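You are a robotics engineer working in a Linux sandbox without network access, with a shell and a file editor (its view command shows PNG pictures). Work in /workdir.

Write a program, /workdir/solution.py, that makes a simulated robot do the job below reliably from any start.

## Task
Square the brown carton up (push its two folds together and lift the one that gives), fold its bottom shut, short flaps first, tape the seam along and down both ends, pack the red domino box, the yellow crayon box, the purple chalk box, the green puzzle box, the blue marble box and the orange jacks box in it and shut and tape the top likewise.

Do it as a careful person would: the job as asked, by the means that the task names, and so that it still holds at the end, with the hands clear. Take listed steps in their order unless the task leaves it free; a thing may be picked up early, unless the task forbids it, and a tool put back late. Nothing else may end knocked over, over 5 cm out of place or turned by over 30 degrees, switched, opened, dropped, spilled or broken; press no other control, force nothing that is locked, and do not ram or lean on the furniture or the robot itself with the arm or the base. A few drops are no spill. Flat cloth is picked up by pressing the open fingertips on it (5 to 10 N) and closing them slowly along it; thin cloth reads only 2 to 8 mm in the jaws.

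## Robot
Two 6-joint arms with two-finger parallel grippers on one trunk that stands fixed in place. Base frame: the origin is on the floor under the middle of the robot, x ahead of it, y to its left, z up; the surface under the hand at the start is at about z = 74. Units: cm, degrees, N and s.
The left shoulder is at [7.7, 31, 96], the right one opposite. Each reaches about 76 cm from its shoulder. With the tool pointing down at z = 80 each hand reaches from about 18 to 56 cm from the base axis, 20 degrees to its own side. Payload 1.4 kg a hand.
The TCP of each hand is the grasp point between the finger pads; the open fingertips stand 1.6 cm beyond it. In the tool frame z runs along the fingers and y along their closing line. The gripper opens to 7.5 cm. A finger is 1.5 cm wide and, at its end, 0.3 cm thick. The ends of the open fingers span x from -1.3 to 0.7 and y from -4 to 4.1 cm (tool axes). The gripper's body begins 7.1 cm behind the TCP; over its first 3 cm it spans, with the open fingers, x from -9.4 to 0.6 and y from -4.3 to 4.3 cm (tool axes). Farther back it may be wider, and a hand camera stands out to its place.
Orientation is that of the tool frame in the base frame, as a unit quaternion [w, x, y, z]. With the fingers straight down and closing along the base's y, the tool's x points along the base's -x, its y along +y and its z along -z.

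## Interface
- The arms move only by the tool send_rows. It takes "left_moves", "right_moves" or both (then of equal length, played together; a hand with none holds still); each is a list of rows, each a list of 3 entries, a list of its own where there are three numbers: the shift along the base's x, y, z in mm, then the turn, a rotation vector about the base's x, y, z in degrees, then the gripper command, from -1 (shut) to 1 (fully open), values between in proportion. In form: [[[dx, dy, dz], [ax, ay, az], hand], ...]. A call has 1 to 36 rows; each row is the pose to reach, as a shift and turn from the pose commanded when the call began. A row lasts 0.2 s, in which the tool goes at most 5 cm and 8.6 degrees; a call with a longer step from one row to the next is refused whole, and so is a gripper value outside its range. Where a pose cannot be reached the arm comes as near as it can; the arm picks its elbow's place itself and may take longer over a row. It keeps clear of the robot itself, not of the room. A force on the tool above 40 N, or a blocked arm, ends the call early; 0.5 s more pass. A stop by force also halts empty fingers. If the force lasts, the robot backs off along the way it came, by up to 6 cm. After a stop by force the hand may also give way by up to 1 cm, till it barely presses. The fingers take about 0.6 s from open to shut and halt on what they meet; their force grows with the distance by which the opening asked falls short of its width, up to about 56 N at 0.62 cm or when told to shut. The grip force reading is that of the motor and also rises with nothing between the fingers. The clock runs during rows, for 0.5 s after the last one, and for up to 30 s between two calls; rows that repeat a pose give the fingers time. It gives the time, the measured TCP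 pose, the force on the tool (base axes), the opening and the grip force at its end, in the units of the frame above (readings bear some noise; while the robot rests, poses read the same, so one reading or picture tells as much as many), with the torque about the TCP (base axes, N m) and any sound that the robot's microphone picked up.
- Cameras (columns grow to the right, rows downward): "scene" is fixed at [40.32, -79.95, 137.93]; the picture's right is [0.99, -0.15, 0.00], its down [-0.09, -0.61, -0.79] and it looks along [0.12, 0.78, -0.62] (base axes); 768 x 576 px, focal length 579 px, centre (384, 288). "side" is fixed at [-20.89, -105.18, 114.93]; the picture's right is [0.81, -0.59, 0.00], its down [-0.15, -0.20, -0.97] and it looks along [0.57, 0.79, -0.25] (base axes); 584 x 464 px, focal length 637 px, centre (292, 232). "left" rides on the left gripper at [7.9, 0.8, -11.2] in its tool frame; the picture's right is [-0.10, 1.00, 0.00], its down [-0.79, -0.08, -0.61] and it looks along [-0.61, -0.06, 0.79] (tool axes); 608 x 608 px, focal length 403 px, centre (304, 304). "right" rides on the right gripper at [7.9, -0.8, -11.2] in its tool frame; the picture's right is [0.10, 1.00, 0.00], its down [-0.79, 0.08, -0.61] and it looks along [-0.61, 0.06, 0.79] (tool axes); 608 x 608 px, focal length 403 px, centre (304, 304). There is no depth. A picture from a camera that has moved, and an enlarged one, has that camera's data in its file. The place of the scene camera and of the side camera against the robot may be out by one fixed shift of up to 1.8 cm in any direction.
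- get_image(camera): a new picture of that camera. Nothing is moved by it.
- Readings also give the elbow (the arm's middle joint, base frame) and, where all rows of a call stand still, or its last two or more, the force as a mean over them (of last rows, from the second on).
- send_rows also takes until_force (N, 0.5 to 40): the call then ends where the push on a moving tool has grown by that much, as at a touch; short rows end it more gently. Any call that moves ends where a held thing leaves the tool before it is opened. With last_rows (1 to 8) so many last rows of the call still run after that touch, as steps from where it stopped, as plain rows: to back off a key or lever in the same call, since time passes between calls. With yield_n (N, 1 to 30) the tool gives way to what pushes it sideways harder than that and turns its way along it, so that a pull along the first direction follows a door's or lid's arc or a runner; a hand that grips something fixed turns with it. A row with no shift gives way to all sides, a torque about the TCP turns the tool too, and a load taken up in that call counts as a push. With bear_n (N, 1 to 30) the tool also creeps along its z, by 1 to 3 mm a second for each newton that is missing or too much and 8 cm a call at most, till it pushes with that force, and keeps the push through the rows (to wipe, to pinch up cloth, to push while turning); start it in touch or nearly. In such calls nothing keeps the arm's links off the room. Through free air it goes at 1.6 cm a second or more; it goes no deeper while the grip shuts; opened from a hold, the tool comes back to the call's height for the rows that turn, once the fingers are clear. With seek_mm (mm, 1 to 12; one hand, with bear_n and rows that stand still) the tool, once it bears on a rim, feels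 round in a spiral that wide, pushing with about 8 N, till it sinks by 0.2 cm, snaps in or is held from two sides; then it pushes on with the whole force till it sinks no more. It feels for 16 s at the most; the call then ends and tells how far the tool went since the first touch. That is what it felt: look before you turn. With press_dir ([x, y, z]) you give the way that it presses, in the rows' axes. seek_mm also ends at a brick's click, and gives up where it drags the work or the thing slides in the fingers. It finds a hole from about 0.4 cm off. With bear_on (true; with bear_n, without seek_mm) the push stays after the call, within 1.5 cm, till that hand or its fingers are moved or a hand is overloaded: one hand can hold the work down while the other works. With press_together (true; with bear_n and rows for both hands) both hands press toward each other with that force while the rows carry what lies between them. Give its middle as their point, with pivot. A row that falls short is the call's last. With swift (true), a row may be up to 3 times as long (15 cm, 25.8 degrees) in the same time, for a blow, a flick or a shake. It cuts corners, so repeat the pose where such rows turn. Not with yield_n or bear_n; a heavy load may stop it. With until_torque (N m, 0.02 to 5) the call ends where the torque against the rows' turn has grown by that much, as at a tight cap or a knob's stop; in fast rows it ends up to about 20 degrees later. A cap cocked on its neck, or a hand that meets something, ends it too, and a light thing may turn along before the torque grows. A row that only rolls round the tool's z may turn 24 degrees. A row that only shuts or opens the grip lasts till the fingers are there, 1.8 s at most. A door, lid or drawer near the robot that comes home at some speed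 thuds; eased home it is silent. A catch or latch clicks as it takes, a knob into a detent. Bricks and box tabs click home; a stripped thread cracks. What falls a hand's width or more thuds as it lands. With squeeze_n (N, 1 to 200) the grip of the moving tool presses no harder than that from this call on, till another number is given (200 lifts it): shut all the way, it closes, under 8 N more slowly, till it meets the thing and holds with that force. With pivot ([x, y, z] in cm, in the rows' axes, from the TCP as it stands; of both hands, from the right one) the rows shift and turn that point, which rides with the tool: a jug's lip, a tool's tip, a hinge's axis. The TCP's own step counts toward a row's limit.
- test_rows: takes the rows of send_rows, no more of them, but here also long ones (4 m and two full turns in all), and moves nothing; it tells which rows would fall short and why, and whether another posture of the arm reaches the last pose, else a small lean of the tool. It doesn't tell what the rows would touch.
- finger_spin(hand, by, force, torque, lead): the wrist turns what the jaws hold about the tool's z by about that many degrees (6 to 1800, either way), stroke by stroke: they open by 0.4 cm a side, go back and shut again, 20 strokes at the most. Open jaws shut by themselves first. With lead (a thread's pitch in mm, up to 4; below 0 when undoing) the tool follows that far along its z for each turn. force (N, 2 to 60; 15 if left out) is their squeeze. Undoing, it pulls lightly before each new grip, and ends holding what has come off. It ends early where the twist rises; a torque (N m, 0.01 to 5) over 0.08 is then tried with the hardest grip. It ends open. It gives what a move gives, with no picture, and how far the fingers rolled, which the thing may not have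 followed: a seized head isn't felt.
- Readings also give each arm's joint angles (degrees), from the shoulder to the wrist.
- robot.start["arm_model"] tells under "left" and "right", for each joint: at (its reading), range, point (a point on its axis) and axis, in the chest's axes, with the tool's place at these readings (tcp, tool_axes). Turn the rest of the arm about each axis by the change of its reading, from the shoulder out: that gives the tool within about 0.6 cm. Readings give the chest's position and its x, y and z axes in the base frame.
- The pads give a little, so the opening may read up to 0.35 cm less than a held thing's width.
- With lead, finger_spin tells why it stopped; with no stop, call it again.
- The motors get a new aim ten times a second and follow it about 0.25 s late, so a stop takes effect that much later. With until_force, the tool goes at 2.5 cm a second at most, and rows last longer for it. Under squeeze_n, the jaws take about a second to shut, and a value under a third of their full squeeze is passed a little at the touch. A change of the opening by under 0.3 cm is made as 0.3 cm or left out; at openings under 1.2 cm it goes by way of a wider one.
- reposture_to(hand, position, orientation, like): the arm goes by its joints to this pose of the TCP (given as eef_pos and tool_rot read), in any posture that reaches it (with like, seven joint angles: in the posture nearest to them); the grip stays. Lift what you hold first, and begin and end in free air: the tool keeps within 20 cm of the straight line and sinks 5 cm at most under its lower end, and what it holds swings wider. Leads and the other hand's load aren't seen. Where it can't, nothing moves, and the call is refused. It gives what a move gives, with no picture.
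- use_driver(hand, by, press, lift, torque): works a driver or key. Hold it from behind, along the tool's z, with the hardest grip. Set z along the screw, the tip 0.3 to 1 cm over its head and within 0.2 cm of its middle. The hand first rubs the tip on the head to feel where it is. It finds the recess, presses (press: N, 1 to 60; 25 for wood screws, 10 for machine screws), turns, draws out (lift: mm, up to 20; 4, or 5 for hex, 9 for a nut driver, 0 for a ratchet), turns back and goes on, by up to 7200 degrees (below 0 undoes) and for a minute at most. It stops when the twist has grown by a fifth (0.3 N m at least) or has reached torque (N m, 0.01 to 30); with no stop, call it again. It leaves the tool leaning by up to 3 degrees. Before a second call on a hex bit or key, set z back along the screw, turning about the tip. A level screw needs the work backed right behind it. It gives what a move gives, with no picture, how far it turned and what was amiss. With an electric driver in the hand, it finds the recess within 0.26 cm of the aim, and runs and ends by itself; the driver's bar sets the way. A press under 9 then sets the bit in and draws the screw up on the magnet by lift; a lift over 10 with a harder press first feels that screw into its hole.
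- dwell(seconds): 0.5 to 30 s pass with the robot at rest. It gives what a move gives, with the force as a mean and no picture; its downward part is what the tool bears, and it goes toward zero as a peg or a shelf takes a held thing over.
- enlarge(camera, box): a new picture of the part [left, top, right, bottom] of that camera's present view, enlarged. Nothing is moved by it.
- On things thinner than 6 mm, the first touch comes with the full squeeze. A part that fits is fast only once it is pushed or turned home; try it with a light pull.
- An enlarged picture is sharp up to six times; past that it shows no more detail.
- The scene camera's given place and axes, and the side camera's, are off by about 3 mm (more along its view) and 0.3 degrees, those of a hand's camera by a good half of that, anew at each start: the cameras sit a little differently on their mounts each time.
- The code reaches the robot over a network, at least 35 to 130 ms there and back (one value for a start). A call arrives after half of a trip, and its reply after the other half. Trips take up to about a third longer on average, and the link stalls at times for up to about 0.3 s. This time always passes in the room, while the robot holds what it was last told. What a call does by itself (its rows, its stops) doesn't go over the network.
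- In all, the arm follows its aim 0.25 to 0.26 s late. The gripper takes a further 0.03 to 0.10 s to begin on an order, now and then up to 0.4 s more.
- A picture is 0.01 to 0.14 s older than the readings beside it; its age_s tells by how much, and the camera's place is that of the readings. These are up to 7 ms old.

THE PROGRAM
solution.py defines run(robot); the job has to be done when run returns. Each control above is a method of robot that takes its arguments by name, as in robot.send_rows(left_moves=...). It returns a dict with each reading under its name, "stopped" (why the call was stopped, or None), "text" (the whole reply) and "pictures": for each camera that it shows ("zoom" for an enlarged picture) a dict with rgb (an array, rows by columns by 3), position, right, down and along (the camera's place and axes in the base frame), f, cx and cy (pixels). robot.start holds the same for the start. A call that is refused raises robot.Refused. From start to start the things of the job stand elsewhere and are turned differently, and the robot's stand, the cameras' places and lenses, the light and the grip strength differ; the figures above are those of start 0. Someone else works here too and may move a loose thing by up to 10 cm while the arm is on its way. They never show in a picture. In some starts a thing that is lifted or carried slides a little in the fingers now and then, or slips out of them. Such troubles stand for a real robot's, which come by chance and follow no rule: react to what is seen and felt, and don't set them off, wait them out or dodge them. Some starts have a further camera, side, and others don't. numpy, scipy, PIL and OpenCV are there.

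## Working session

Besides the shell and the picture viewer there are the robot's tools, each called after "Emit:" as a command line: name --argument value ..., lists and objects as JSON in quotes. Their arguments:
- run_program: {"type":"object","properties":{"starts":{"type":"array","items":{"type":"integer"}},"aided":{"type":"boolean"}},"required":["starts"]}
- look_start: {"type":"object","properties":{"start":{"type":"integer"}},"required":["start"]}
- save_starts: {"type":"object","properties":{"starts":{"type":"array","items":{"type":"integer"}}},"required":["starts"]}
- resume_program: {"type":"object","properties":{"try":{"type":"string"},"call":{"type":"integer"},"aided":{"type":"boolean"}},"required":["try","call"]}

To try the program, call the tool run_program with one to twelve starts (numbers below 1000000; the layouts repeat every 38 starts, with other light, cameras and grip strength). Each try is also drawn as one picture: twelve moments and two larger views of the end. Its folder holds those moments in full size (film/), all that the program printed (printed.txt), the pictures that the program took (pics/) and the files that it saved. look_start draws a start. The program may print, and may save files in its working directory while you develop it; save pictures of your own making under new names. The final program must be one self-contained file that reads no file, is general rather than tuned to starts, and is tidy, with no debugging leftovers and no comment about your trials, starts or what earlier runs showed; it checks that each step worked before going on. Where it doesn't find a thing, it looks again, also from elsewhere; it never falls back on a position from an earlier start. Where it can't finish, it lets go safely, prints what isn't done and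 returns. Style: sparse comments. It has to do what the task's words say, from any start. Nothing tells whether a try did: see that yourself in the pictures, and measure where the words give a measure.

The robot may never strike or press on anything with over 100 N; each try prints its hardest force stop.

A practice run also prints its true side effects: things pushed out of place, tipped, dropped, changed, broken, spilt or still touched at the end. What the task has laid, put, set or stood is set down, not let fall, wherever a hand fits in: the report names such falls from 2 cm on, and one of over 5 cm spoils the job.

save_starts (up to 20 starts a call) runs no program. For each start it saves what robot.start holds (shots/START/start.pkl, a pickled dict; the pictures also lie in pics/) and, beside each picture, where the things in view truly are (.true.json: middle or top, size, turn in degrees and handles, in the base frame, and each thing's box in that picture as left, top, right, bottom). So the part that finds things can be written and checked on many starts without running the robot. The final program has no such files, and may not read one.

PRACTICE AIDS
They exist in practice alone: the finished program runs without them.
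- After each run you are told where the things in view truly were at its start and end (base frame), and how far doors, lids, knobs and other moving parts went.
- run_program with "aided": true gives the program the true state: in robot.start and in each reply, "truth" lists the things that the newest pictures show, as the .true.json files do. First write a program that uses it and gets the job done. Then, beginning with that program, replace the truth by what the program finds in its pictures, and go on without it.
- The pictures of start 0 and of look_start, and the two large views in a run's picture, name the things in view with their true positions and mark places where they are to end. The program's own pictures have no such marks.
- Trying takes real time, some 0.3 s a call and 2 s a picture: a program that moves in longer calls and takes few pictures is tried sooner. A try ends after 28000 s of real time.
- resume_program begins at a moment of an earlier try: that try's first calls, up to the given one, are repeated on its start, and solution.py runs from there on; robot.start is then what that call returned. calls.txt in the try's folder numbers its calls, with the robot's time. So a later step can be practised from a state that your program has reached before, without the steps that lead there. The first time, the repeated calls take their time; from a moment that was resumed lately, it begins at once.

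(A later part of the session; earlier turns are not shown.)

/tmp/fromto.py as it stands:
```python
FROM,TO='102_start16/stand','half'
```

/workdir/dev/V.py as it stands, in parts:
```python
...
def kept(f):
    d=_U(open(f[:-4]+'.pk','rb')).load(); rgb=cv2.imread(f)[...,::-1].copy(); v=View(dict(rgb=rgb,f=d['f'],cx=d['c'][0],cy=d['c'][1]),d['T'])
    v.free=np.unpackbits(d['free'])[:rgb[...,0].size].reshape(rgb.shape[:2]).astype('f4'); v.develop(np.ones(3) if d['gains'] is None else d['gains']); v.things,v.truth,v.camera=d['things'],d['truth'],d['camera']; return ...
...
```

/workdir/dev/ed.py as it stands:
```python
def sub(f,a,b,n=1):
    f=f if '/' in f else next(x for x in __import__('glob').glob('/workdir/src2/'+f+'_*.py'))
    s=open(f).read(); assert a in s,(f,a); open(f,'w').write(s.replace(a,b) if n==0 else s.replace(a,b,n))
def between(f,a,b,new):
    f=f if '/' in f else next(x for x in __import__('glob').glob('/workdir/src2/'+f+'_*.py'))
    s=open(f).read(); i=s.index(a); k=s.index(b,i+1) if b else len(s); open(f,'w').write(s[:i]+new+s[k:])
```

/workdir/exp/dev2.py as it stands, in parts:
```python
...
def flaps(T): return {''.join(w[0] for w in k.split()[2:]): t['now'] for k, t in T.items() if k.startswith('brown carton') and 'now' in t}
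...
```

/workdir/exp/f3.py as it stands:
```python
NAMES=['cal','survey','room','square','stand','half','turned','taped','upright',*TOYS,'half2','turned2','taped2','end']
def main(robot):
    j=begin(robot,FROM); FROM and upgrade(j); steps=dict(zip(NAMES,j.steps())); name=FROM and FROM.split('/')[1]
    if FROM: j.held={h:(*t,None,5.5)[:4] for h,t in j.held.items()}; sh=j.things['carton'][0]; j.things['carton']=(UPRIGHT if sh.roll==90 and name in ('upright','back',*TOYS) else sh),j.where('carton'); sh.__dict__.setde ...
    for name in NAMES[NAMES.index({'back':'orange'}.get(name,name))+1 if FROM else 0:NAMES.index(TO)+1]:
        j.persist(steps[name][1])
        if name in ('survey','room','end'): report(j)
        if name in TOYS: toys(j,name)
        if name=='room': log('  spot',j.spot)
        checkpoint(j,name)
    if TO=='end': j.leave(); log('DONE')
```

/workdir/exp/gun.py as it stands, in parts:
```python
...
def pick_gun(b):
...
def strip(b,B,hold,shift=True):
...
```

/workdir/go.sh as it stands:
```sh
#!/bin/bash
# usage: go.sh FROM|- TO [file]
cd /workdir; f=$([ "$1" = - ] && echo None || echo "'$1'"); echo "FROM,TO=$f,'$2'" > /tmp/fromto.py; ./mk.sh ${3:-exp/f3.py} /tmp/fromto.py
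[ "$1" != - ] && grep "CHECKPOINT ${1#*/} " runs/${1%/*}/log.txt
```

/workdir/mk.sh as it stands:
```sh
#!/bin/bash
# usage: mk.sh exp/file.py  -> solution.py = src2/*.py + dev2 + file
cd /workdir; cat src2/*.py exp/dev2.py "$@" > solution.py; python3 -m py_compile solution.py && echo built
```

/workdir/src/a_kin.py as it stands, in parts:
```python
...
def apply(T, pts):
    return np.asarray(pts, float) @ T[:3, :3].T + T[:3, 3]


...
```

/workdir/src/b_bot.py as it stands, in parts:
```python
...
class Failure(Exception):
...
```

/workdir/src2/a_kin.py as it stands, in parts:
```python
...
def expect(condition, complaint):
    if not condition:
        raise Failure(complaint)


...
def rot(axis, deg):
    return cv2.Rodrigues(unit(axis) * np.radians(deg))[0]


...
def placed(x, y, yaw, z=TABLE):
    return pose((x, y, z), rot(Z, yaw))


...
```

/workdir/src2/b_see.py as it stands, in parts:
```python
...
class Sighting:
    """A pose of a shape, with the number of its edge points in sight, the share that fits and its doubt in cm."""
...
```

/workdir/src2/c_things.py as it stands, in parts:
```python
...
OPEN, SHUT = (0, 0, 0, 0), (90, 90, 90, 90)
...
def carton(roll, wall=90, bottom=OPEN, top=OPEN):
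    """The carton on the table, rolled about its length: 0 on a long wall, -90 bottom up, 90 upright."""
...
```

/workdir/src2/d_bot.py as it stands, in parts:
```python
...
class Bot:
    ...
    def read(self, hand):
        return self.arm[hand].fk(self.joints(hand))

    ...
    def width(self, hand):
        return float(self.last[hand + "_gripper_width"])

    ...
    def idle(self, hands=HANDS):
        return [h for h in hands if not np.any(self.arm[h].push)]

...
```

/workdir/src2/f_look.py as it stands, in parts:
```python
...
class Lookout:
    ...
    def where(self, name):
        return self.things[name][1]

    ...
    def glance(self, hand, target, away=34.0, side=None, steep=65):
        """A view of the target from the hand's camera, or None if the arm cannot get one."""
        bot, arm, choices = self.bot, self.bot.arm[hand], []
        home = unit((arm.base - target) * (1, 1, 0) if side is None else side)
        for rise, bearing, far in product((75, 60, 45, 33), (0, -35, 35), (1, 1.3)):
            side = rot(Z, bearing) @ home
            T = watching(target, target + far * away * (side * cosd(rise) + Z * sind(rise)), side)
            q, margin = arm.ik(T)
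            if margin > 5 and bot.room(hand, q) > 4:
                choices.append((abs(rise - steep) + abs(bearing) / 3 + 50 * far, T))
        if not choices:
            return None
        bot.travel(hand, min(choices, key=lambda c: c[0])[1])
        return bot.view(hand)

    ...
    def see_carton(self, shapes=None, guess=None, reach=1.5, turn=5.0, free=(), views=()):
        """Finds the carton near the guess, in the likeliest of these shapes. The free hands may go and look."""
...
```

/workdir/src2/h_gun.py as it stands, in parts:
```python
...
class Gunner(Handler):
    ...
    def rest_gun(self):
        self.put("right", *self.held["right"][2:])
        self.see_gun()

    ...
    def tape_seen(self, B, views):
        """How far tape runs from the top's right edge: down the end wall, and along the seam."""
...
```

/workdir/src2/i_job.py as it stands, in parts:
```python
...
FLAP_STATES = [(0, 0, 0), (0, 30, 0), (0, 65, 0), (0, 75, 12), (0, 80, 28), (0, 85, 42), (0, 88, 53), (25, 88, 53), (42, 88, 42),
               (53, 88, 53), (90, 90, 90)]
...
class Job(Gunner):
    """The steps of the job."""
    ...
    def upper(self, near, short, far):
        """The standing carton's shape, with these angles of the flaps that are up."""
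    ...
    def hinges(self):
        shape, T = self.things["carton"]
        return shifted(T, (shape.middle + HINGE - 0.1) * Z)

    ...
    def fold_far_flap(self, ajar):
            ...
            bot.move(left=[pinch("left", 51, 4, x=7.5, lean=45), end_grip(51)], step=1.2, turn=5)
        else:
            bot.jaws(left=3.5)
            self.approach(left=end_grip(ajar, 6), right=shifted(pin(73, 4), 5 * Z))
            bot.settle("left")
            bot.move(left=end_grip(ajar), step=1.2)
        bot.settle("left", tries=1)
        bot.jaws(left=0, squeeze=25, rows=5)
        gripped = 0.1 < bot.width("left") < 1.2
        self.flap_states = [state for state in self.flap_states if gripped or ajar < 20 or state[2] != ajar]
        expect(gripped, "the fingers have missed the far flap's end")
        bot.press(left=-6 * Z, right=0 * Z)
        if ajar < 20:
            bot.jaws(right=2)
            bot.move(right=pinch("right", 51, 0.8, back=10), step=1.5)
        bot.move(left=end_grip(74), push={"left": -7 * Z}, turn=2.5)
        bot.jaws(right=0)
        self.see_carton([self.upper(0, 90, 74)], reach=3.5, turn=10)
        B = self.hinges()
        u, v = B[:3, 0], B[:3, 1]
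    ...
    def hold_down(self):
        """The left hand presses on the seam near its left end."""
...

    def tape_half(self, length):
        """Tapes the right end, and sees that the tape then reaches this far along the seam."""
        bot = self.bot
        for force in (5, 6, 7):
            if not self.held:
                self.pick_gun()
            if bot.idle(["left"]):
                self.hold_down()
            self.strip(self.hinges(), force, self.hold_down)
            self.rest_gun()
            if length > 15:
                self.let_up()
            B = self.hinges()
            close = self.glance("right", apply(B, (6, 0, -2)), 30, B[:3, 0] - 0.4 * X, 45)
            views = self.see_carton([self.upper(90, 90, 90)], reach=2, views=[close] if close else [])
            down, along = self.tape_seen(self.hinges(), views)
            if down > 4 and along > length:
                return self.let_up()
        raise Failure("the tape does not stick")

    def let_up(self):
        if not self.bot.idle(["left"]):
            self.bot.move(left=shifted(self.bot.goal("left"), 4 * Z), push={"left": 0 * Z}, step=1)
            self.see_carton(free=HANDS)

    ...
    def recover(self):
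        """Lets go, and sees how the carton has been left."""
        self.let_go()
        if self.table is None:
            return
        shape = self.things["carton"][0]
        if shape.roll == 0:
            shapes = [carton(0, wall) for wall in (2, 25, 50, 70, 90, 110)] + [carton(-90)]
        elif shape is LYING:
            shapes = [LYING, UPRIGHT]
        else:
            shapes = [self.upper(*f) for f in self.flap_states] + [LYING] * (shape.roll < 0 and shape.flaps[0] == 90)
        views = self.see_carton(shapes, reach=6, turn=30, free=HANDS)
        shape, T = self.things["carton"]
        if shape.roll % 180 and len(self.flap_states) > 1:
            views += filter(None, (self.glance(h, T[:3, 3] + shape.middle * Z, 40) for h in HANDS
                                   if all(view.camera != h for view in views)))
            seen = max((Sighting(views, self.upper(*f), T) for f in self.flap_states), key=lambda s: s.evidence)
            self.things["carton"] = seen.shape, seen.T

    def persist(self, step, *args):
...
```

View /workdir/pics/a.png

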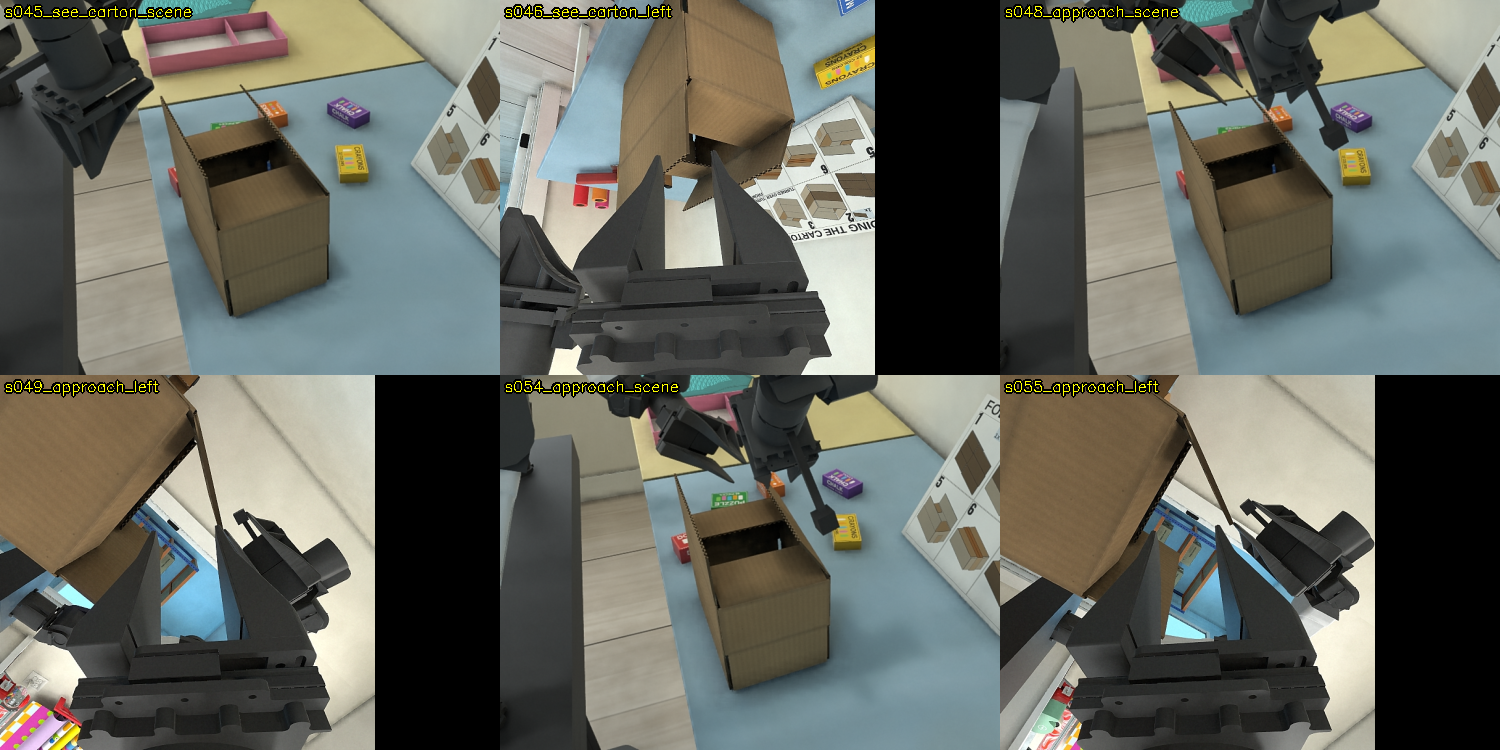

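```bash
cd /workdir; cat dev/V.py; sed -n 95,215p src2/b_see.py; cat src2/c_things.py
```

```text
import glob, pickle, json, os, sys, time
for _f in sorted(glob.glob('/workdir/src2/*.py')): exec(open(_f).read())
np.set_printoptions(precision=2, suppress=True, linewidth=200)
def save(name,im): cv2.imwrite('/workdir/pics/'+name+'.png',np.ascontiguousarray(im[...,::-1]))
def truths(s):
    T={}
    for f in glob.glob(f'/workdir/shots/{s}/pics/*.true.json'):
        d=json.load(open(f)); d=d if isinstance(d,list) else d.get('things',d)
        for t in d: T.setdefault(t['name'],t)
    return T
def flat_true(T):
    ref={'left wall':(-3.5,0),'back wall':(15,0),'right wall':(18.5,0),'front bottom flap':(0,-8.4),'front top flap':(0,8.4),'back bottom flap':(15,-8.4),'back top flap':(15,8.4),'left bottom flap':(-3.5,-8),'left top flap':(-3.5,8),'right bottom flap':(18.5,-8),'right top flap':(18.5,8)}
    A=np.array([v for k,v in ref.items() if 'brown carton '+k in T]); B=np.array([T['brown carton '+k]['centre'][:2] for k in ref if 'brown carton '+k in T])
    a,b=A-A.mean(0),B-B.mean(0); yaw=atand((a[:,0]*b[:,1]-a[:,1]*b[:,0]).sum(),(a*b).sum()); R=rot(Z,yaw)
    return pose((*(B.mean(0)-R[:2,:2]@A.mean(0)),74),R)@pose((7.5,0,0))
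class Fake:
    def __init__(self,start): self.start=start
def startbot(s): return Bot(Fake(pickle.load(open(f'/workdir/shots/{s}/start.pkl','rb'))))
def load(f):
    d=pickle.load(open(f[:-4]+'.pkl','rb')); p=d['pic']; p['rgb']=cv2.imread(f)[...,::-1].copy(); d['T']={t['name']:t for t in d.get('truth') or []}
    return p,d
def loadview(b,f):
    p,d=load(f); b.last=d['last']; v=b.view(f[:-4].split('_')[-1],picture=p); v.truth=d['T']; return v
def draw(v,items,k=1.0,mask=True,crop=None):
    im=cv2.resize((v.rgb*255*(.55+.45*v.free[...,None] if mask else 1)).astype('u1'),None,fx=k,fy=k,interpolation=cv2.INTER_CUBIC); allp=[]
    for sh,T in items:
        p,al,ac,out,_=sh.seen_from(apply(inv(T),v.T[:3,3])); allp.append(v.project(apply(T,p))*k)
        for a,b,o in zip(v.project(apply(T,p-.15*al))*k-.5,v.project(apply(T,p+.15*al))*k-.5,out):
            if np.abs(a).max()<5000 and np.abs(b).max()<5000: cv2.line(im,tuple((a*8).round().astype(int).tolist()),tuple((b*8).round().astype(int).tolist()),(255,0,255) if o else (0,255,0),1,cv2.LINE_AA,3)
    if crop:
        P=np.vstack(allp); lo=np.maximum(P.min(0)-crop,0).astype(int); hi=np.maximum((P.max(0)+crop).astype(int),lo+5); im=im[lo[1]:hi[1],lo[0]:hi[0]]
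    return im
def tile(ims,cols,w=None):
    if w: ims=[cv2.resize(i,None,fx=w/max(i.shape[:2]),fy=w/max(i.shape[:2]),interpolation=cv2.INTER_AREA) for i in ims if i.size]
    H=max(i.shape[0] for i in ims); W=max(i.shape[1] for i in ims); ims=[np.pad(i,((0,H-i.shape[0]),(0,W-i.shape[1]),(0,0))) for i in ims]; ims+=[ims[0]*0]*(-len(ims)%cols)
    return np.vstack([np.hstack(ims[i:i+cols]) for i in range(0,len(ims),cols)])
def calibrated(s):
    b=startbot(s); a,b.scene_error,b.G=pickle.load(open(f'/tmp/cal{s}.pkl','rb'))
    for h in a: b.arm[h].offset,b.arm[h].shift,b.arm[h].mount=a[h]
    return b
def jsonview(b,f,h,w=7.5):
    p=json.load(open(f[:-4]+'.json')); p['rgb']=cv2.imread(f)[...,::-1].copy()
    if h in HANDS:
        st=b.robot.start; b.last=st; M=inv(b.reported(h))@camera_pose(st['pictures'][h]); T=camera_pose(p)@inv(M); x,y,z,ww=Rotation.from_matrix(T[:3,:3]).as_quat()
        b.last={**st,h+'_eef_pos':T[:3,3],h+'_tool_rot':[ww,x,y,z],h+'_gripper_width':w}
    return b.view(h,picture=p)
def fitted(s):
    b=startbot(s); v=b.view('scene',picture=b.last['pictures']['scene']); v.T=pickle.load(open('/tmp/scenefits.pkl','rb'))[s]; return b,v
class _U(pickle.Unpickler):
    def persistent_load(self, k): return None if k=='robot' else globals().get(k) or globals()['Lookout']
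def kept(f):
    d=_U(open(f[:-4]+'.pk','rb')).load(); rgb=cv2.imread(f)[...,::-1].copy(); v=View(dict(rgb=rgb,f=d['f'],cx=d['c'][0],cy=d['c'][1]),d['T'])
    v.free=np.unpackbits(d['free'])[:rgb[...,0].size].reshape(rgb.shape[:2]).astype('f4'); v.develop(np.ones(3) if d['gains'] is None else d['gains']); v.things,v.truth,v.camera=d['things'],d['truth'],d['camera']; return v
def ck(name): return _U(open('/workdir/runs/'+name+'.ck','rb')).load()[2]
        pixels = self.project(CELLS[30:120:3, 70:250:3])
        rgb = self.sample(self.rgb, pixels)[self.sample(self.free, pixels) > 0.99] + 0.01
        tint = np.log(rgb / rgb[:, 1:2])[(rgb[:, 2] > rgb[:, 0]) & (rgb[:, 1] > np.maximum(rgb[:, 0], 0.25))]
        if len(tint) < 100:
            return None
        middle = np.median(tint, 0)
        for radius in (0.15, 0.08, 0.05):
            off = np.linalg.norm(tint - middle, axis=1)
            middle = tint[off <= max(radius, np.percentile(off, 20))].mean(0)
        return np.exp(vec(-0.2, 0, 0.08) - middle)

    def develop(self, gains):
        self.rgb = np.clip(self.rgb * np.asarray(gains, np.float32), 0, 1)
        self.lab, self.hsv = (cv2.cvtColor(self.rgb, code) for code in (cv2.COLOR_RGB2Lab, cv2.COLOR_RGB2HSV))
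        self.maps = {}

    def shrink(self):
        """Forgets all of the picture but where it shows the table."""
        self.maps = {"table": self.likeness("table")}
        self.rgb = self.lab = self.hsv = None

    def project(self, pts, T=None):
        d = apply(inv(self.T if T is None else T), pts)
        return self.centre + self.f * d[..., :2] / np.maximum(d[..., 2:], 0.5)

    def on_level(self, pixels, z):
        d = (np.asarray(pixels, float) - self.centre) / self.f
        d = np.concatenate([d, np.ones(d.shape[:-1] + (1,))], -1) @ self.T[:3, :3].T
        return self.T[:3, 3] + d * (z - self.T[2, 3]) / np.minimum(d[..., 2:], -1e-3)

    def cover(self, pts, radius):
        """Marks what a convex body hides: the hull of balls about these points."""
        pts = pts[apply(inv(self.T), pts)[:, 2] > 1.0]
        if len(pts):
            ring = radius * np.array([(cosd(a), sind(a), 0) for a in range(0, 360, 45)]) @ self.T[:3, :3].T
            pixels = self.project(pts[:, None] + ring).reshape(-1, 2)
            cv2.fillConvexPoly(self.free, cv2.convexHull(np.clip(pixels, -2e4, 2e4).astype(np.int32)), 0)

    def likeness(self, colour):
        if colour not in self.maps:
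            h, s, v = cv2.split(self.hsv)

            def within(hue, spread, low, high, brightest=2.0):
                return np.minimum.reduce([(spread - np.abs(wrap(h - hue))) / 5, (s - low) / 0.08, (high - s) / 0.08,
                                          (v - 0.08) / 0.06, (brightest - v) / 0.08])

            like = (0.22 - v) / 0.08 if colour == "black" else within(*COLOURS[colour])
            if colour == "card":
                like = np.maximum(like, within(*SHADED_CARD))
            self.maps[colour] = np.clip(like + 0.5, 0, 1).astype(np.float32)
        return self.maps[colour]

    def sample(self, image, pixels):
        uv = np.clip(pixels - 0.5, -9, 9999).astype(np.float32).reshape(-1, pixels.shape[-2], 2)
        out = np.concatenate([cv2.remap(image, part, None, cv2.INTER_LINEAR)
                              for part in np.array_split(uv, len(uv) // 30000 + 1)])
        return out.reshape(pixels.shape[:-1] + image.shape[2:])

    def agreement(self, shape, T, shifts, blur):
        """For each shift of the shape: how well its edges, taken that coarsely, match, and what share shows."""
        p, _, across, outline, colours = shape.seen_from(apply(inv(T), self.T[:3, 3]))
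        inner, outer = (self.project(apply(T, p + s * blur * across) + shifts[:, None]) for s in (-1, 1))
        free = self.sample(self.free, inner) * self.sample(self.free, outer)
        step = ((self.sample(self.lab, inner) - self.sample(self.lab, outer)) ** 2).sum(-1)
        score = 0.6 * (step / (step + 50) - 0.5)
        for colour in set(colours[outline]):
            k, like = outline & (colours == colour), self.likeness(colour)
            within = self.sample(like, inner[:, k])
            score[:, k] += within * (1 - self.sample(like, outer[:, k])) + 0.5 * within - 0.6
        return (score * free).sum(1) / len(p), free.mean(1)

    def edges(self, shape, T, reach):
        """Pairs the shape's edge points with the picture's edges, up to reach (cm) away from them."""
        p, along, across, outline, colours = shape.seen_from(apply(inv(T), self.T[:3, 3]))
        at = self.project(apply(T, p))
        way = self.project(apply(T, p + 0.1 * along)) - at
        way /= np.linalg.norm(way, axis=1, keepdims=True) + 1e-9
        normal = way[:, ::-1] * (1, -1)
        normal *= np.sign(((self.project(apply(T, p + 0.1 * across)) - at) * normal).sum(1))[:, None]
        span = np.maximum(2.0, reach * self.f / np.linalg.norm(apply(T, p) - self.T[:3, 3], axis=1))[:, None]
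        half = int(min(span.max(), 40)) + 2
        t = np.arange(-half, half + 1.0)
        line = at[:, None] + t[:, None] * normal[:, None]
        profile = sum(self.sample(self.lab, line + k * way[:, None]) for k in (-2, 0, 2)) / 3
        slope = np.linalg.norm(np.gradient(profile, axis=1), axis=2)
        peak = (slope > np.roll(slope, 1, 1)) & (slope >= np.roll(slope, -1, 1)) & (np.abs(t) <= span)
        merit = np.where(peak, slope / (slope + 3) * np.exp(-1.5 * (t / span) ** 2), 0)
        for colour in set(colours[outline]):
            k = outline & (colours == colour)
            own = self.sample(self.likeness(colour), line[k]) * profile[k, :, 0]
            merit[k] *= np.where(np.roll(own, 2, 1) > np.roll(own, -2, 1) + 1, 1, 0.25)
        i, k = np.arange(len(p)), np.clip(merit.argmax(1), 1, 2 * half - 1)
        a, b, c = slope[i, k - 1], slope[i, k], slope[i, k + 1]
        found = at + (t[k] + np.clip((a - c) / (2 * (a - 2 * b + c) - 1e-9), -0.5, 0.5))[:, None] * normal
        clear = (self.sample(self.free, at) > 0.99) & (self.sample(self.free, found) > 0.99)
        good = clear & (merit[i, k] > 0) & (b > 1.0)
        return p[good], found[good], normal[good], int(clear.sum())


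def robust_fit(residuals, x, scale, prior=None):
    """Gauss-Newton steps that give little heed to far outliers."""
    for _ in range(4):
        r = residuals(x)
        J = np.column_stack([(residuals(x + d) - r) / 1e-3 for d in 1e-3 * np.eye(len(x))])
        w = 1 / (1 + (r / scale) ** 2) ** 2
        H, g = J.T @ (J * w[:, None]) + 1e-3 * np.eye(len(x)), J.T @ (w * r)
        if prior is not None:
            H, g = H + np.diag(prior ** -2.0), g + x * prior ** -2.0
        x = x - np.linalg.solve(H, g)
    return x, H


def slid(T, x):
    """The pose after a slide over the table: along x, along y, and a turn about its own origin."""
    return pose(T[:3, 3] + (x[0], x[1], 0), rot(Z, x[2]) @ T[:3, :3])


def floated(T, x):
    return shifted(slid(T, x), x[3] * Z)




# ---------------------------------------------------------------- the things

LONG, WIDE, BOARD, FLAP, HINGE = 11.0, 7.5, 0.35, 7.62, 4.57


def panels(wall, bottom, top, frame):
    """The carton's boards. In the frame, at its middle, x runs along the long walls and y to its top."""
    lean, parts = WIDE * vec(cosd(wall), 0, sind(wall)), []
    folds = [-LONG * X - lean, LONG * X - lean, LONG * X + lean, -LONG * X + lean]
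    for i in range(4):
        a, b = folds[i], folds[(i + 1) % 4]
        half, hinge = np.linalg.norm(b - a) / 2, HINGE - BOARD * (i % 2)
        T = frame @ pose((a + b) / 2, np.column_stack([unit(b - a), Y, np.cross(unit(b - a), Y)]))
        parts.append(block((-half, half), (-hinge, hinge), (-BOARD, 0), "card", T))
        for end, angle in ((-1, bottom[i]), (1, top[i])):
            if angle is not None:
                F = T @ pose((0, end * hinge, -BOARD / 2), rot(X, end * angle))
                parts.append(block((0.25 - half, half - 0.25), (0, end * FLAP), (-BOARD / 2, BOARD / 2), "card", F))
    return parts


OPEN, SHUT = (0, 0, 0, 0), (90, 90, 90, 90)


@lru_cache(maxsize=None)
def carton(roll, wall=90, bottom=OPEN, top=OPEN):
    """The carton on the table, rolled about its length: 0 on a long wall, -90 bottom up, 90 upright."""
    frame = pose(R=rot(X, roll))
    low = min(part.corners[:, 2].min() for part in panels(wall, bottom, top, frame))
    shape = Shape(panels(wall, bottom, top, shifted(frame, -low * Z)), 1.0)
    shape.middle, shape.roll, shape.wall, shape.flaps, shape.limp = -low, roll, wall, (0, 0, 0), max(bottom) < 45
    return shape


TOYS = {"red": (10, 4.8, 3.4), "yellow": (9.2, 5.2, 2.2), "purple": (8.5, 4.5, 2.6),
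        "green": (7.5, 5.5, 3.6), "blue": (7, 5, 3.6), "orange": (6.2, 4.4, 3.0)}


@lru_cache(maxsize=None)
def toy(colour, size):
    shape = Shape([block((-size[0] / 2, size[0] / 2), (-size[1] / 2, size[1] / 2), (0, size[2]), colour)], 0.6)
    shape.size = size
    return shape


ROLLER, HANDLE = vec(10.9, -6.1, 3.2), vec(-8.6, -3.0, 2.3)


def gun_parts(T):
    return [disc((0, 0), 5.4, (0.8, 5.6), "tape", T), disc((0, 0), 3.65, (5.5, 5.65), "red", T),
            block((-18.8, -5.8), (-4.1, -1.9), (1.7, 4.1), "red", T), disc(ROLLER, 1.2, (0.8, 5.6), "black", T)]


@lru_cache(maxsize=None)
def tape_gun(roll=0, pitch=0):
    """The tape gun on the table, rolled about its handle; at 0 it lies on its plate."""
    frame = pose(R=rot(Y, -pitch) @ rot(X, roll))
    low = min(part.corners[:, 2].min() for part in gun_parts(frame) if len(part.corners) > 8) - 0.8 * (abs(roll) < 60) * cosd(roll)
    frame = shifted(frame, -apply(frame, 3.2 * Z) * (1, 1, 0) - low * Z)
    shape = Shape(gun_parts(frame), 0.7)
    shape.frame, shape.roll = frame, roll
    return shape


GUN, FALLEN_GUNS = tape_gun(), [tape_gun(-90, 22.4), tape_gun(-90, 31), tape_gun(90, 6), tape_gun(180)]
SIGN = Shape([block((0, 0.4), (-21.1, 21.1), (0, 30.1), "white", pose(R=rot(Y, 30)))], 1.5)
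```

```bash
cd /workdir; sed -n 216,298p src2/b_see.py; cat > /tmp/t1.py <<'E'
exec(open('/workdir/dev/V.py').read())
import glob
def up(near,short,far):
    return carton(-90, 90, (near, short, far, short), OPEN)
for ns,T in (((45,46,47),placed(42.7,-12.2,-84)),((51,52,53),placed(43.0,-14.8,-89)),((57,58,59),placed(43.3,-15.1,-90))):
    views=[kept(glob.glob(f'/workdir/runs/102_start18/s{n:03d}*.png')[0]) for n in ns]
    print(ns)
    for f in FLAP_STATES[2:8]+[(0,85,31),(0,85,20)]:
        s=Sighting(views,up(*f),T); print('  ',f,round(s.evidence,1),round(s.merit,2),s.count,round(s.share,2),[round(Sighting([v],up(*f),s.T,(.2,)).evidence,1) for v in views])
E
python3 /tmp/t1.py
```

```text
class Sighting:
    """A pose of a shape, with the number of its edge points in sight, the share that fits and its doubt in cm."""

    def __init__(self, views, shape, T, reaches=(0.8, 0.5, 0.3, 0.2), move=slid, doubt=(3.0, 3.0, 30.0)):
        x = np.zeros(len(doubt))
        for reach in reaches:
            pairs = [(v, *v.edges(shape, move(T, x), reach)) for v in views]
            scales = [np.linalg.norm(v.T[:3, 3] - T[:3, 3]) / v.f for v in views]

            def misses(x):
                U = move(T, x)
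                return np.concatenate([((v.project(apply(U, p)) - at) * n).sum(1) * scale
                                       for (v, p, at, n, _), scale in zip(pairs, scales)])

            x, H = robust_fit(misses, x, reach / 2, np.array(doubt) * 8)
        self.shape, self.T, self.count = shape, move(T, x), sum(pair[4] for pair in pairs)
        self.share = (np.abs(misses(x)) < 0.2).sum() / max(self.count, 1)
        self.doubt = 0.4 * np.sqrt(np.diag(np.linalg.inv(H))[:2].sum())
        scores = np.array([v.agreement(shape, self.T, np.zeros((1, 3)), 0.35) for v in views])[..., 0]
        self.score, self.shown = scores[:, 0].sum() / max(scores[:, 1].sum(), 0.3), scores[:, 1].max()
        self.merit, self.evidence = self.score + self.share, self.count * (self.share + self.score / 2 - 0.3)
        found = sum(len(v.edges(shape, self.T, 0.35)[0]) for v in views) / max(self.count, 1)
        self.fair = self.count >= 40 and self.doubt < 0.3 and found + self.score > 0.5
        self.sure = self.fair and self.share > 0.55 and self.score > 0.25


def locate(views, shape, guess, reach, turn):
    """Looks for the shape on the table, up to reach (cm) and turn (degrees) from the guess."""
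    radius = np.linalg.norm(shape.corners[:, :2], axis=1).max()
    step, poses = float(np.clip(reach / 3, 0.5, min(2.0, radius / 4))), [guess]
    while True:
        pace = np.degrees(1.3 * step / radius)
        grid = step * np.arange(-int(reach / step + 0.5), int(reach / step + 0.5) + 1)
        shifts = np.array([(x, y, 0) for x in grid for y in grid])
        ranked = []
        for T in poses:
            for yaw in pace * np.arange(-int(turn / pace + 0.5), int(turn / pace + 0.5) + 1):
                U = slid(T, (0, 0, yaw))
                score = sum(v.agreement(shape, U, shifts, 0.8 * step)[0] for v in views)
                ranked.append((score.max(), shifted(U, shifts[score.argmax()])))
        ranked.sort(key=lambda r: -r[0])
        poses = []
        for score, T in ranked:
            apart = all(gap(T, U)[0] > 1.5 * step or gap(T, U)[1] > 2.5 * pace for U in poses)
            if apart and len(poses) < 3 and score >= ranked[0][0] - 0.3 * abs(ranked[0][0]):
                poses.append(T)
        if step <= 0.7:
            return max((Sighting(views, shape, T) for T in poses), key=lambda s: s.merit)
        step, reach, turn = step / 2, step, pace


def from_above(view, colour, height=0.0):
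    """For each cell of a level over the table: whether the view shows it, and how much it is of the colour."""
    pixels = view.project(CELLS + height * Z)
    free = view.sample(view.free, pixels)
    return free, free * view.sample(view.likeness(colour), pixels)


def spots(view, colour, height, size, count):
    """Where patches of a colour, about that many cm across, lie at a height over the table."""
    heat = ndimage.gaussian_filter(from_above(view, colour, height)[1], 0.7 * size)
    peaks = np.argwhere((heat == ndimage.maximum_filter(heat, int(2 * size))) & (heat > 0.15))
    return [CELLS[i, j] for i, j in sorted(peaks, key=lambda p: -heat[p[0], p[1]])[:count]]


class Tabletop:
    """The outline of the table, from the views that show its colour."""

    def __init__(self, views):
        seen, blue = np.sum([from_above(v, "table") for v in views], 0)
        solid = ndimage.binary_opening((blue > 0.7 * seen) & (seen > 0.9), iterations=3)
        labels, count = ndimage.label(solid)
        sizes = np.bincount(labels.ravel())
        keep = solid & (sizes[labels] > 0.15 * sizes[1:].max(initial=0))
        keep &= keep.sum(1, keepdims=True) > 36
        if not keep.any():
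            raise Failure("the table is not to be seen")
        self.outline = Prism(cv2.convexHull(CELLS[keep][:, :2].astype(np.float32))[:, 0], -1e3, 1e3, "table")
        self.bare = blue > 0.5 * seen

    def inset(self, pts):
        """How far inside the table's edge the outermost of the points lies."""
        return -self.outline.outside(np.asarray(pts, float)).max()
(45, 46, 47)
   (0, 65, 0) 299.7 0.81 812 0.52 [np.float64(91.8), np.float64(62.9), np.float64(163.0)]
   (0, 75, 12) 305.2 0.82 812 0.53 [np.float64(134.2), np.float64(55.1), np.float64(156.9)]
   (0, 80, 28) 409.5 0.98 834 0.6 [np.float64(207.5), np.float64(48.4), np.float64(168.2)]
   (0, 85, 42) 418.7 0.99 847 0.6 [np.float64(223.9), np.float64(39.2), np.float64(175.7)]
   (0, 88, 53) 399.7 0.97 837 0.59 [np.float64(211.7), np.float64(70.9), np.float64(164.8)]
   (25, 88, 53) 282.0 0.79 789 0.52 [np.float64(139.1), np.float64(38.1), np.float64(143.9)]
   (0, 85, 31) 491.0 1.15 814 0.65 [np.float64(257.4), np.float64(118.0), np.float64(163.2)]
   (0, 85, 20) 380.4 0.95 825 0.57 [np.float64(171.2), np.float64(85.8), np.float64(154.1)]
(51, 52, 53)
   (0, 65, 0) 356.6 0.87 866 0.56 [np.float64(138.4), np.float64(132.0), np.float64(93.8)]
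   (0, 75, 12) 364.3 0.92 826 0.57 [np.float64(150.8), np.float64(132.1), np.float64(87.1)]
   (0, 80, 28) 420.3 1.04 809 0.59 [np.float64(214.3), np.float64(136.8), np.float64(89.5)]
   (0, 85, 42) 478.6 1.1 844 0.63 [np.float64(258.3), np.float64(136.5), np.float64(105.7)]
   (0, 88, 53) 457.0 1.06 841 0.62 [np.float64(221.6), np.float64(140.6), np.float64(114.7)]
   (25, 88, 53) 369.4 0.95 793 0.59 [np.float64(170.9), np.float64(130.7), np.float64(97.0)]
   (0, 85, 31) 513.7 1.18 817 0.68 [np.float64(271.5), np.float64(147.6), np.float64(120.4)]
   (0, 85, 20) 423.3 1.0 841 0.6 [np.float64(202.6), np.float64(128.3), np.float64(100.0)]
(57, 58, 59)
   (0, 65, 0) 322.0 0.78 885 0.54 [np.float64(138.5), np.float64(19.3), np.float64(165.9)]
   (0, 75, 12) 332.1 0.82 864 0.54 [np.float64(133.8), np.float64(33.8), np.float64(154.5)]
   (0, 80, 28) 429.3 1.01 845 0.6 [np.float64(200.7), np.float64(64.5), np.float64(164.8)]
   (0, 85, 42) 498.3 1.09 897 0.62 [np.float64(262.4), np.float64(89.2), np.float64(176.4)]
   (0, 88, 53) 467.0 1.05 885 0.61 [np.float64(202.2), np.float64(80.4), np.float64(176.2)]
   (25, 88, 53) 374.9 0.94 822 0.57 [np.float64(152.3), np.float64(71.4), np.float64(155.7)]
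   (0, 85, 31) 510.2 1.13 846 0.67 [np.float64(260.7), np.float64(70.6), np.float64(180.9)]
   (0, 85, 20) 423.6 0.95 885 0.61 [np.float64(193.9), np.float64(46.9), np.float64(168.6)]
```

```bash
cd /workdir; cat dev/ed.py; cat > /tmp/e.py <<'E'
exec(open('/workdir/dev/ed.py').read())
sub('f',"product((75, 60, 45, 33), (0, -35, 35), (1, 1.3))","product((75, 60, 45, 33), (0, 17, -17, 35, -35), (1, 1.3))")
sub('i','''        gripped = 0.1 < bot.width("left") < 1.2
        self.flap_states = [state for state in self.flap_states if gripped or ajar < 20 or state[2] != ajar]
        expect(gripped, "the fingers have missed the far flap's end")
''','''        expect(0.1 < bot.width("left") < 1.2, "the fingers have missed the far flap's end")
''')
between('i','    def tape_half(self, length):','    def let_up(self):','''    def tape_reaches(self, length):
        """Whether tape is to be seen down the right end wall, and this far along the seam."""
        for bearing in (-15, 20):
            B = self.hinges()
            close = self.glance("right", apply(B, (6, 0, -2)), 30, rot(Z, bearing) @ B[:3, 0], 45)
            views = self.see_carton([self.upper(90, 90, 90)], reach=2, views=[close] if close else [])
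            down, along = self.tape_seen(self.hinges(), views)
            if down > 4 and along > length:
                return True
        return False

    def tape_half(self, length):
        """Tapes the right end, so that the tape then reaches this far along the seam."""
        for force in (5, 6, 7):
            if not self.held:
                self.pick_gun()
            if self.bot.idle(["left"]):
                self.hold_down()
            self.strip(self.hinges(), force, self.hold_down)
            self.rest_gun()
            if length > 15:
                self.let_up()
            if self.tape_reaches(length):
                return self.let_up()
        raise Failure("the tape does not stick")

''')
sub('i','''            seen = max((Sighting(views, self.upper(*f), T) for f in self.flap_states), key=lambda s: s.evidence)
            self.things["carton"] = seen.shape, seen.T
''','''            self.see_flaps(views)

    def see_flaps(self, views):
        """Finds the angles at which the upper flaps have been left standing."""
        def best(states, T):
            return max((Sighting(views, self.upper(*state), T) for state in states), key=lambda s: s.evidence)

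        seen = best(self.flap_states, self.where("carton"))
        for i in (1, 2, 0) if seen.shape.flaps[0] < 90 else ():
            old = seen.shape.flaps
            seen = best([(*old[:i], a, *old[i + 1:]) for a in range(old[i] - 15, old[i] + 16, 3) if 0 <= a <= 90], seen.T)
        self.things["carton"] = seen.shape, seen.T
''')
E
python3 /tmp/e.py; cat > /tmp/t1.py <<'E'
exec(open('/workdir/dev/V.py').read())
import glob
for ns,T in (((45,46,47),placed(42.7,-12.2,-84)),((51,52,53),placed(43.0,-14.8,-89)),((57,58,59),placed(43.3,-15.1,-90)),((63,64,65),placed(43.4,-17.7,-95))):
    views=[kept(glob.glob(f'/workdir/runs/102_start18/s{n:03d}*.png')[0]) for n in ns]
    j=Job.__new__(Job); j.things={'carton':(carton(-90),T)}; j.flap_states=FLAP_STATES[2:8]; t=time.time(); j.see_flaps(views); print(j.things['carton'][0].flaps,time.time()-t)
E
python3 /tmp/t1.py
```

```text
def sub(f,a,b,n=1):
    f=f if '/' in f else next(x for x in __import__('glob').glob('/workdir/src2/'+f+'_*.py'))
    s=open(f).read(); assert a in s,(f,a); open(f,'w').write(s.replace(a,b) if n==0 else s.replace(a,b,n))
def between(f,a,b,new):
    f=f if '/' in f else next(x for x in __import__('glob').glob('/workdir/src2/'+f+'_*.py'))
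    s=open(f).read(); i=s.index(a); k=s.index(b,i+1) if b else len(s); open(f,'w').write(s[:i]+new+s[k:])
(0, 85, 30) 2.318023681640625
(0, 88, 36) 2.1124773025512695
(0, 85, 36) 1.9362742900848389
(0, 85, 30) 1.8401193618774414
```

```bash
cd /workdir; ./go.sh - end
```

```text
built
```

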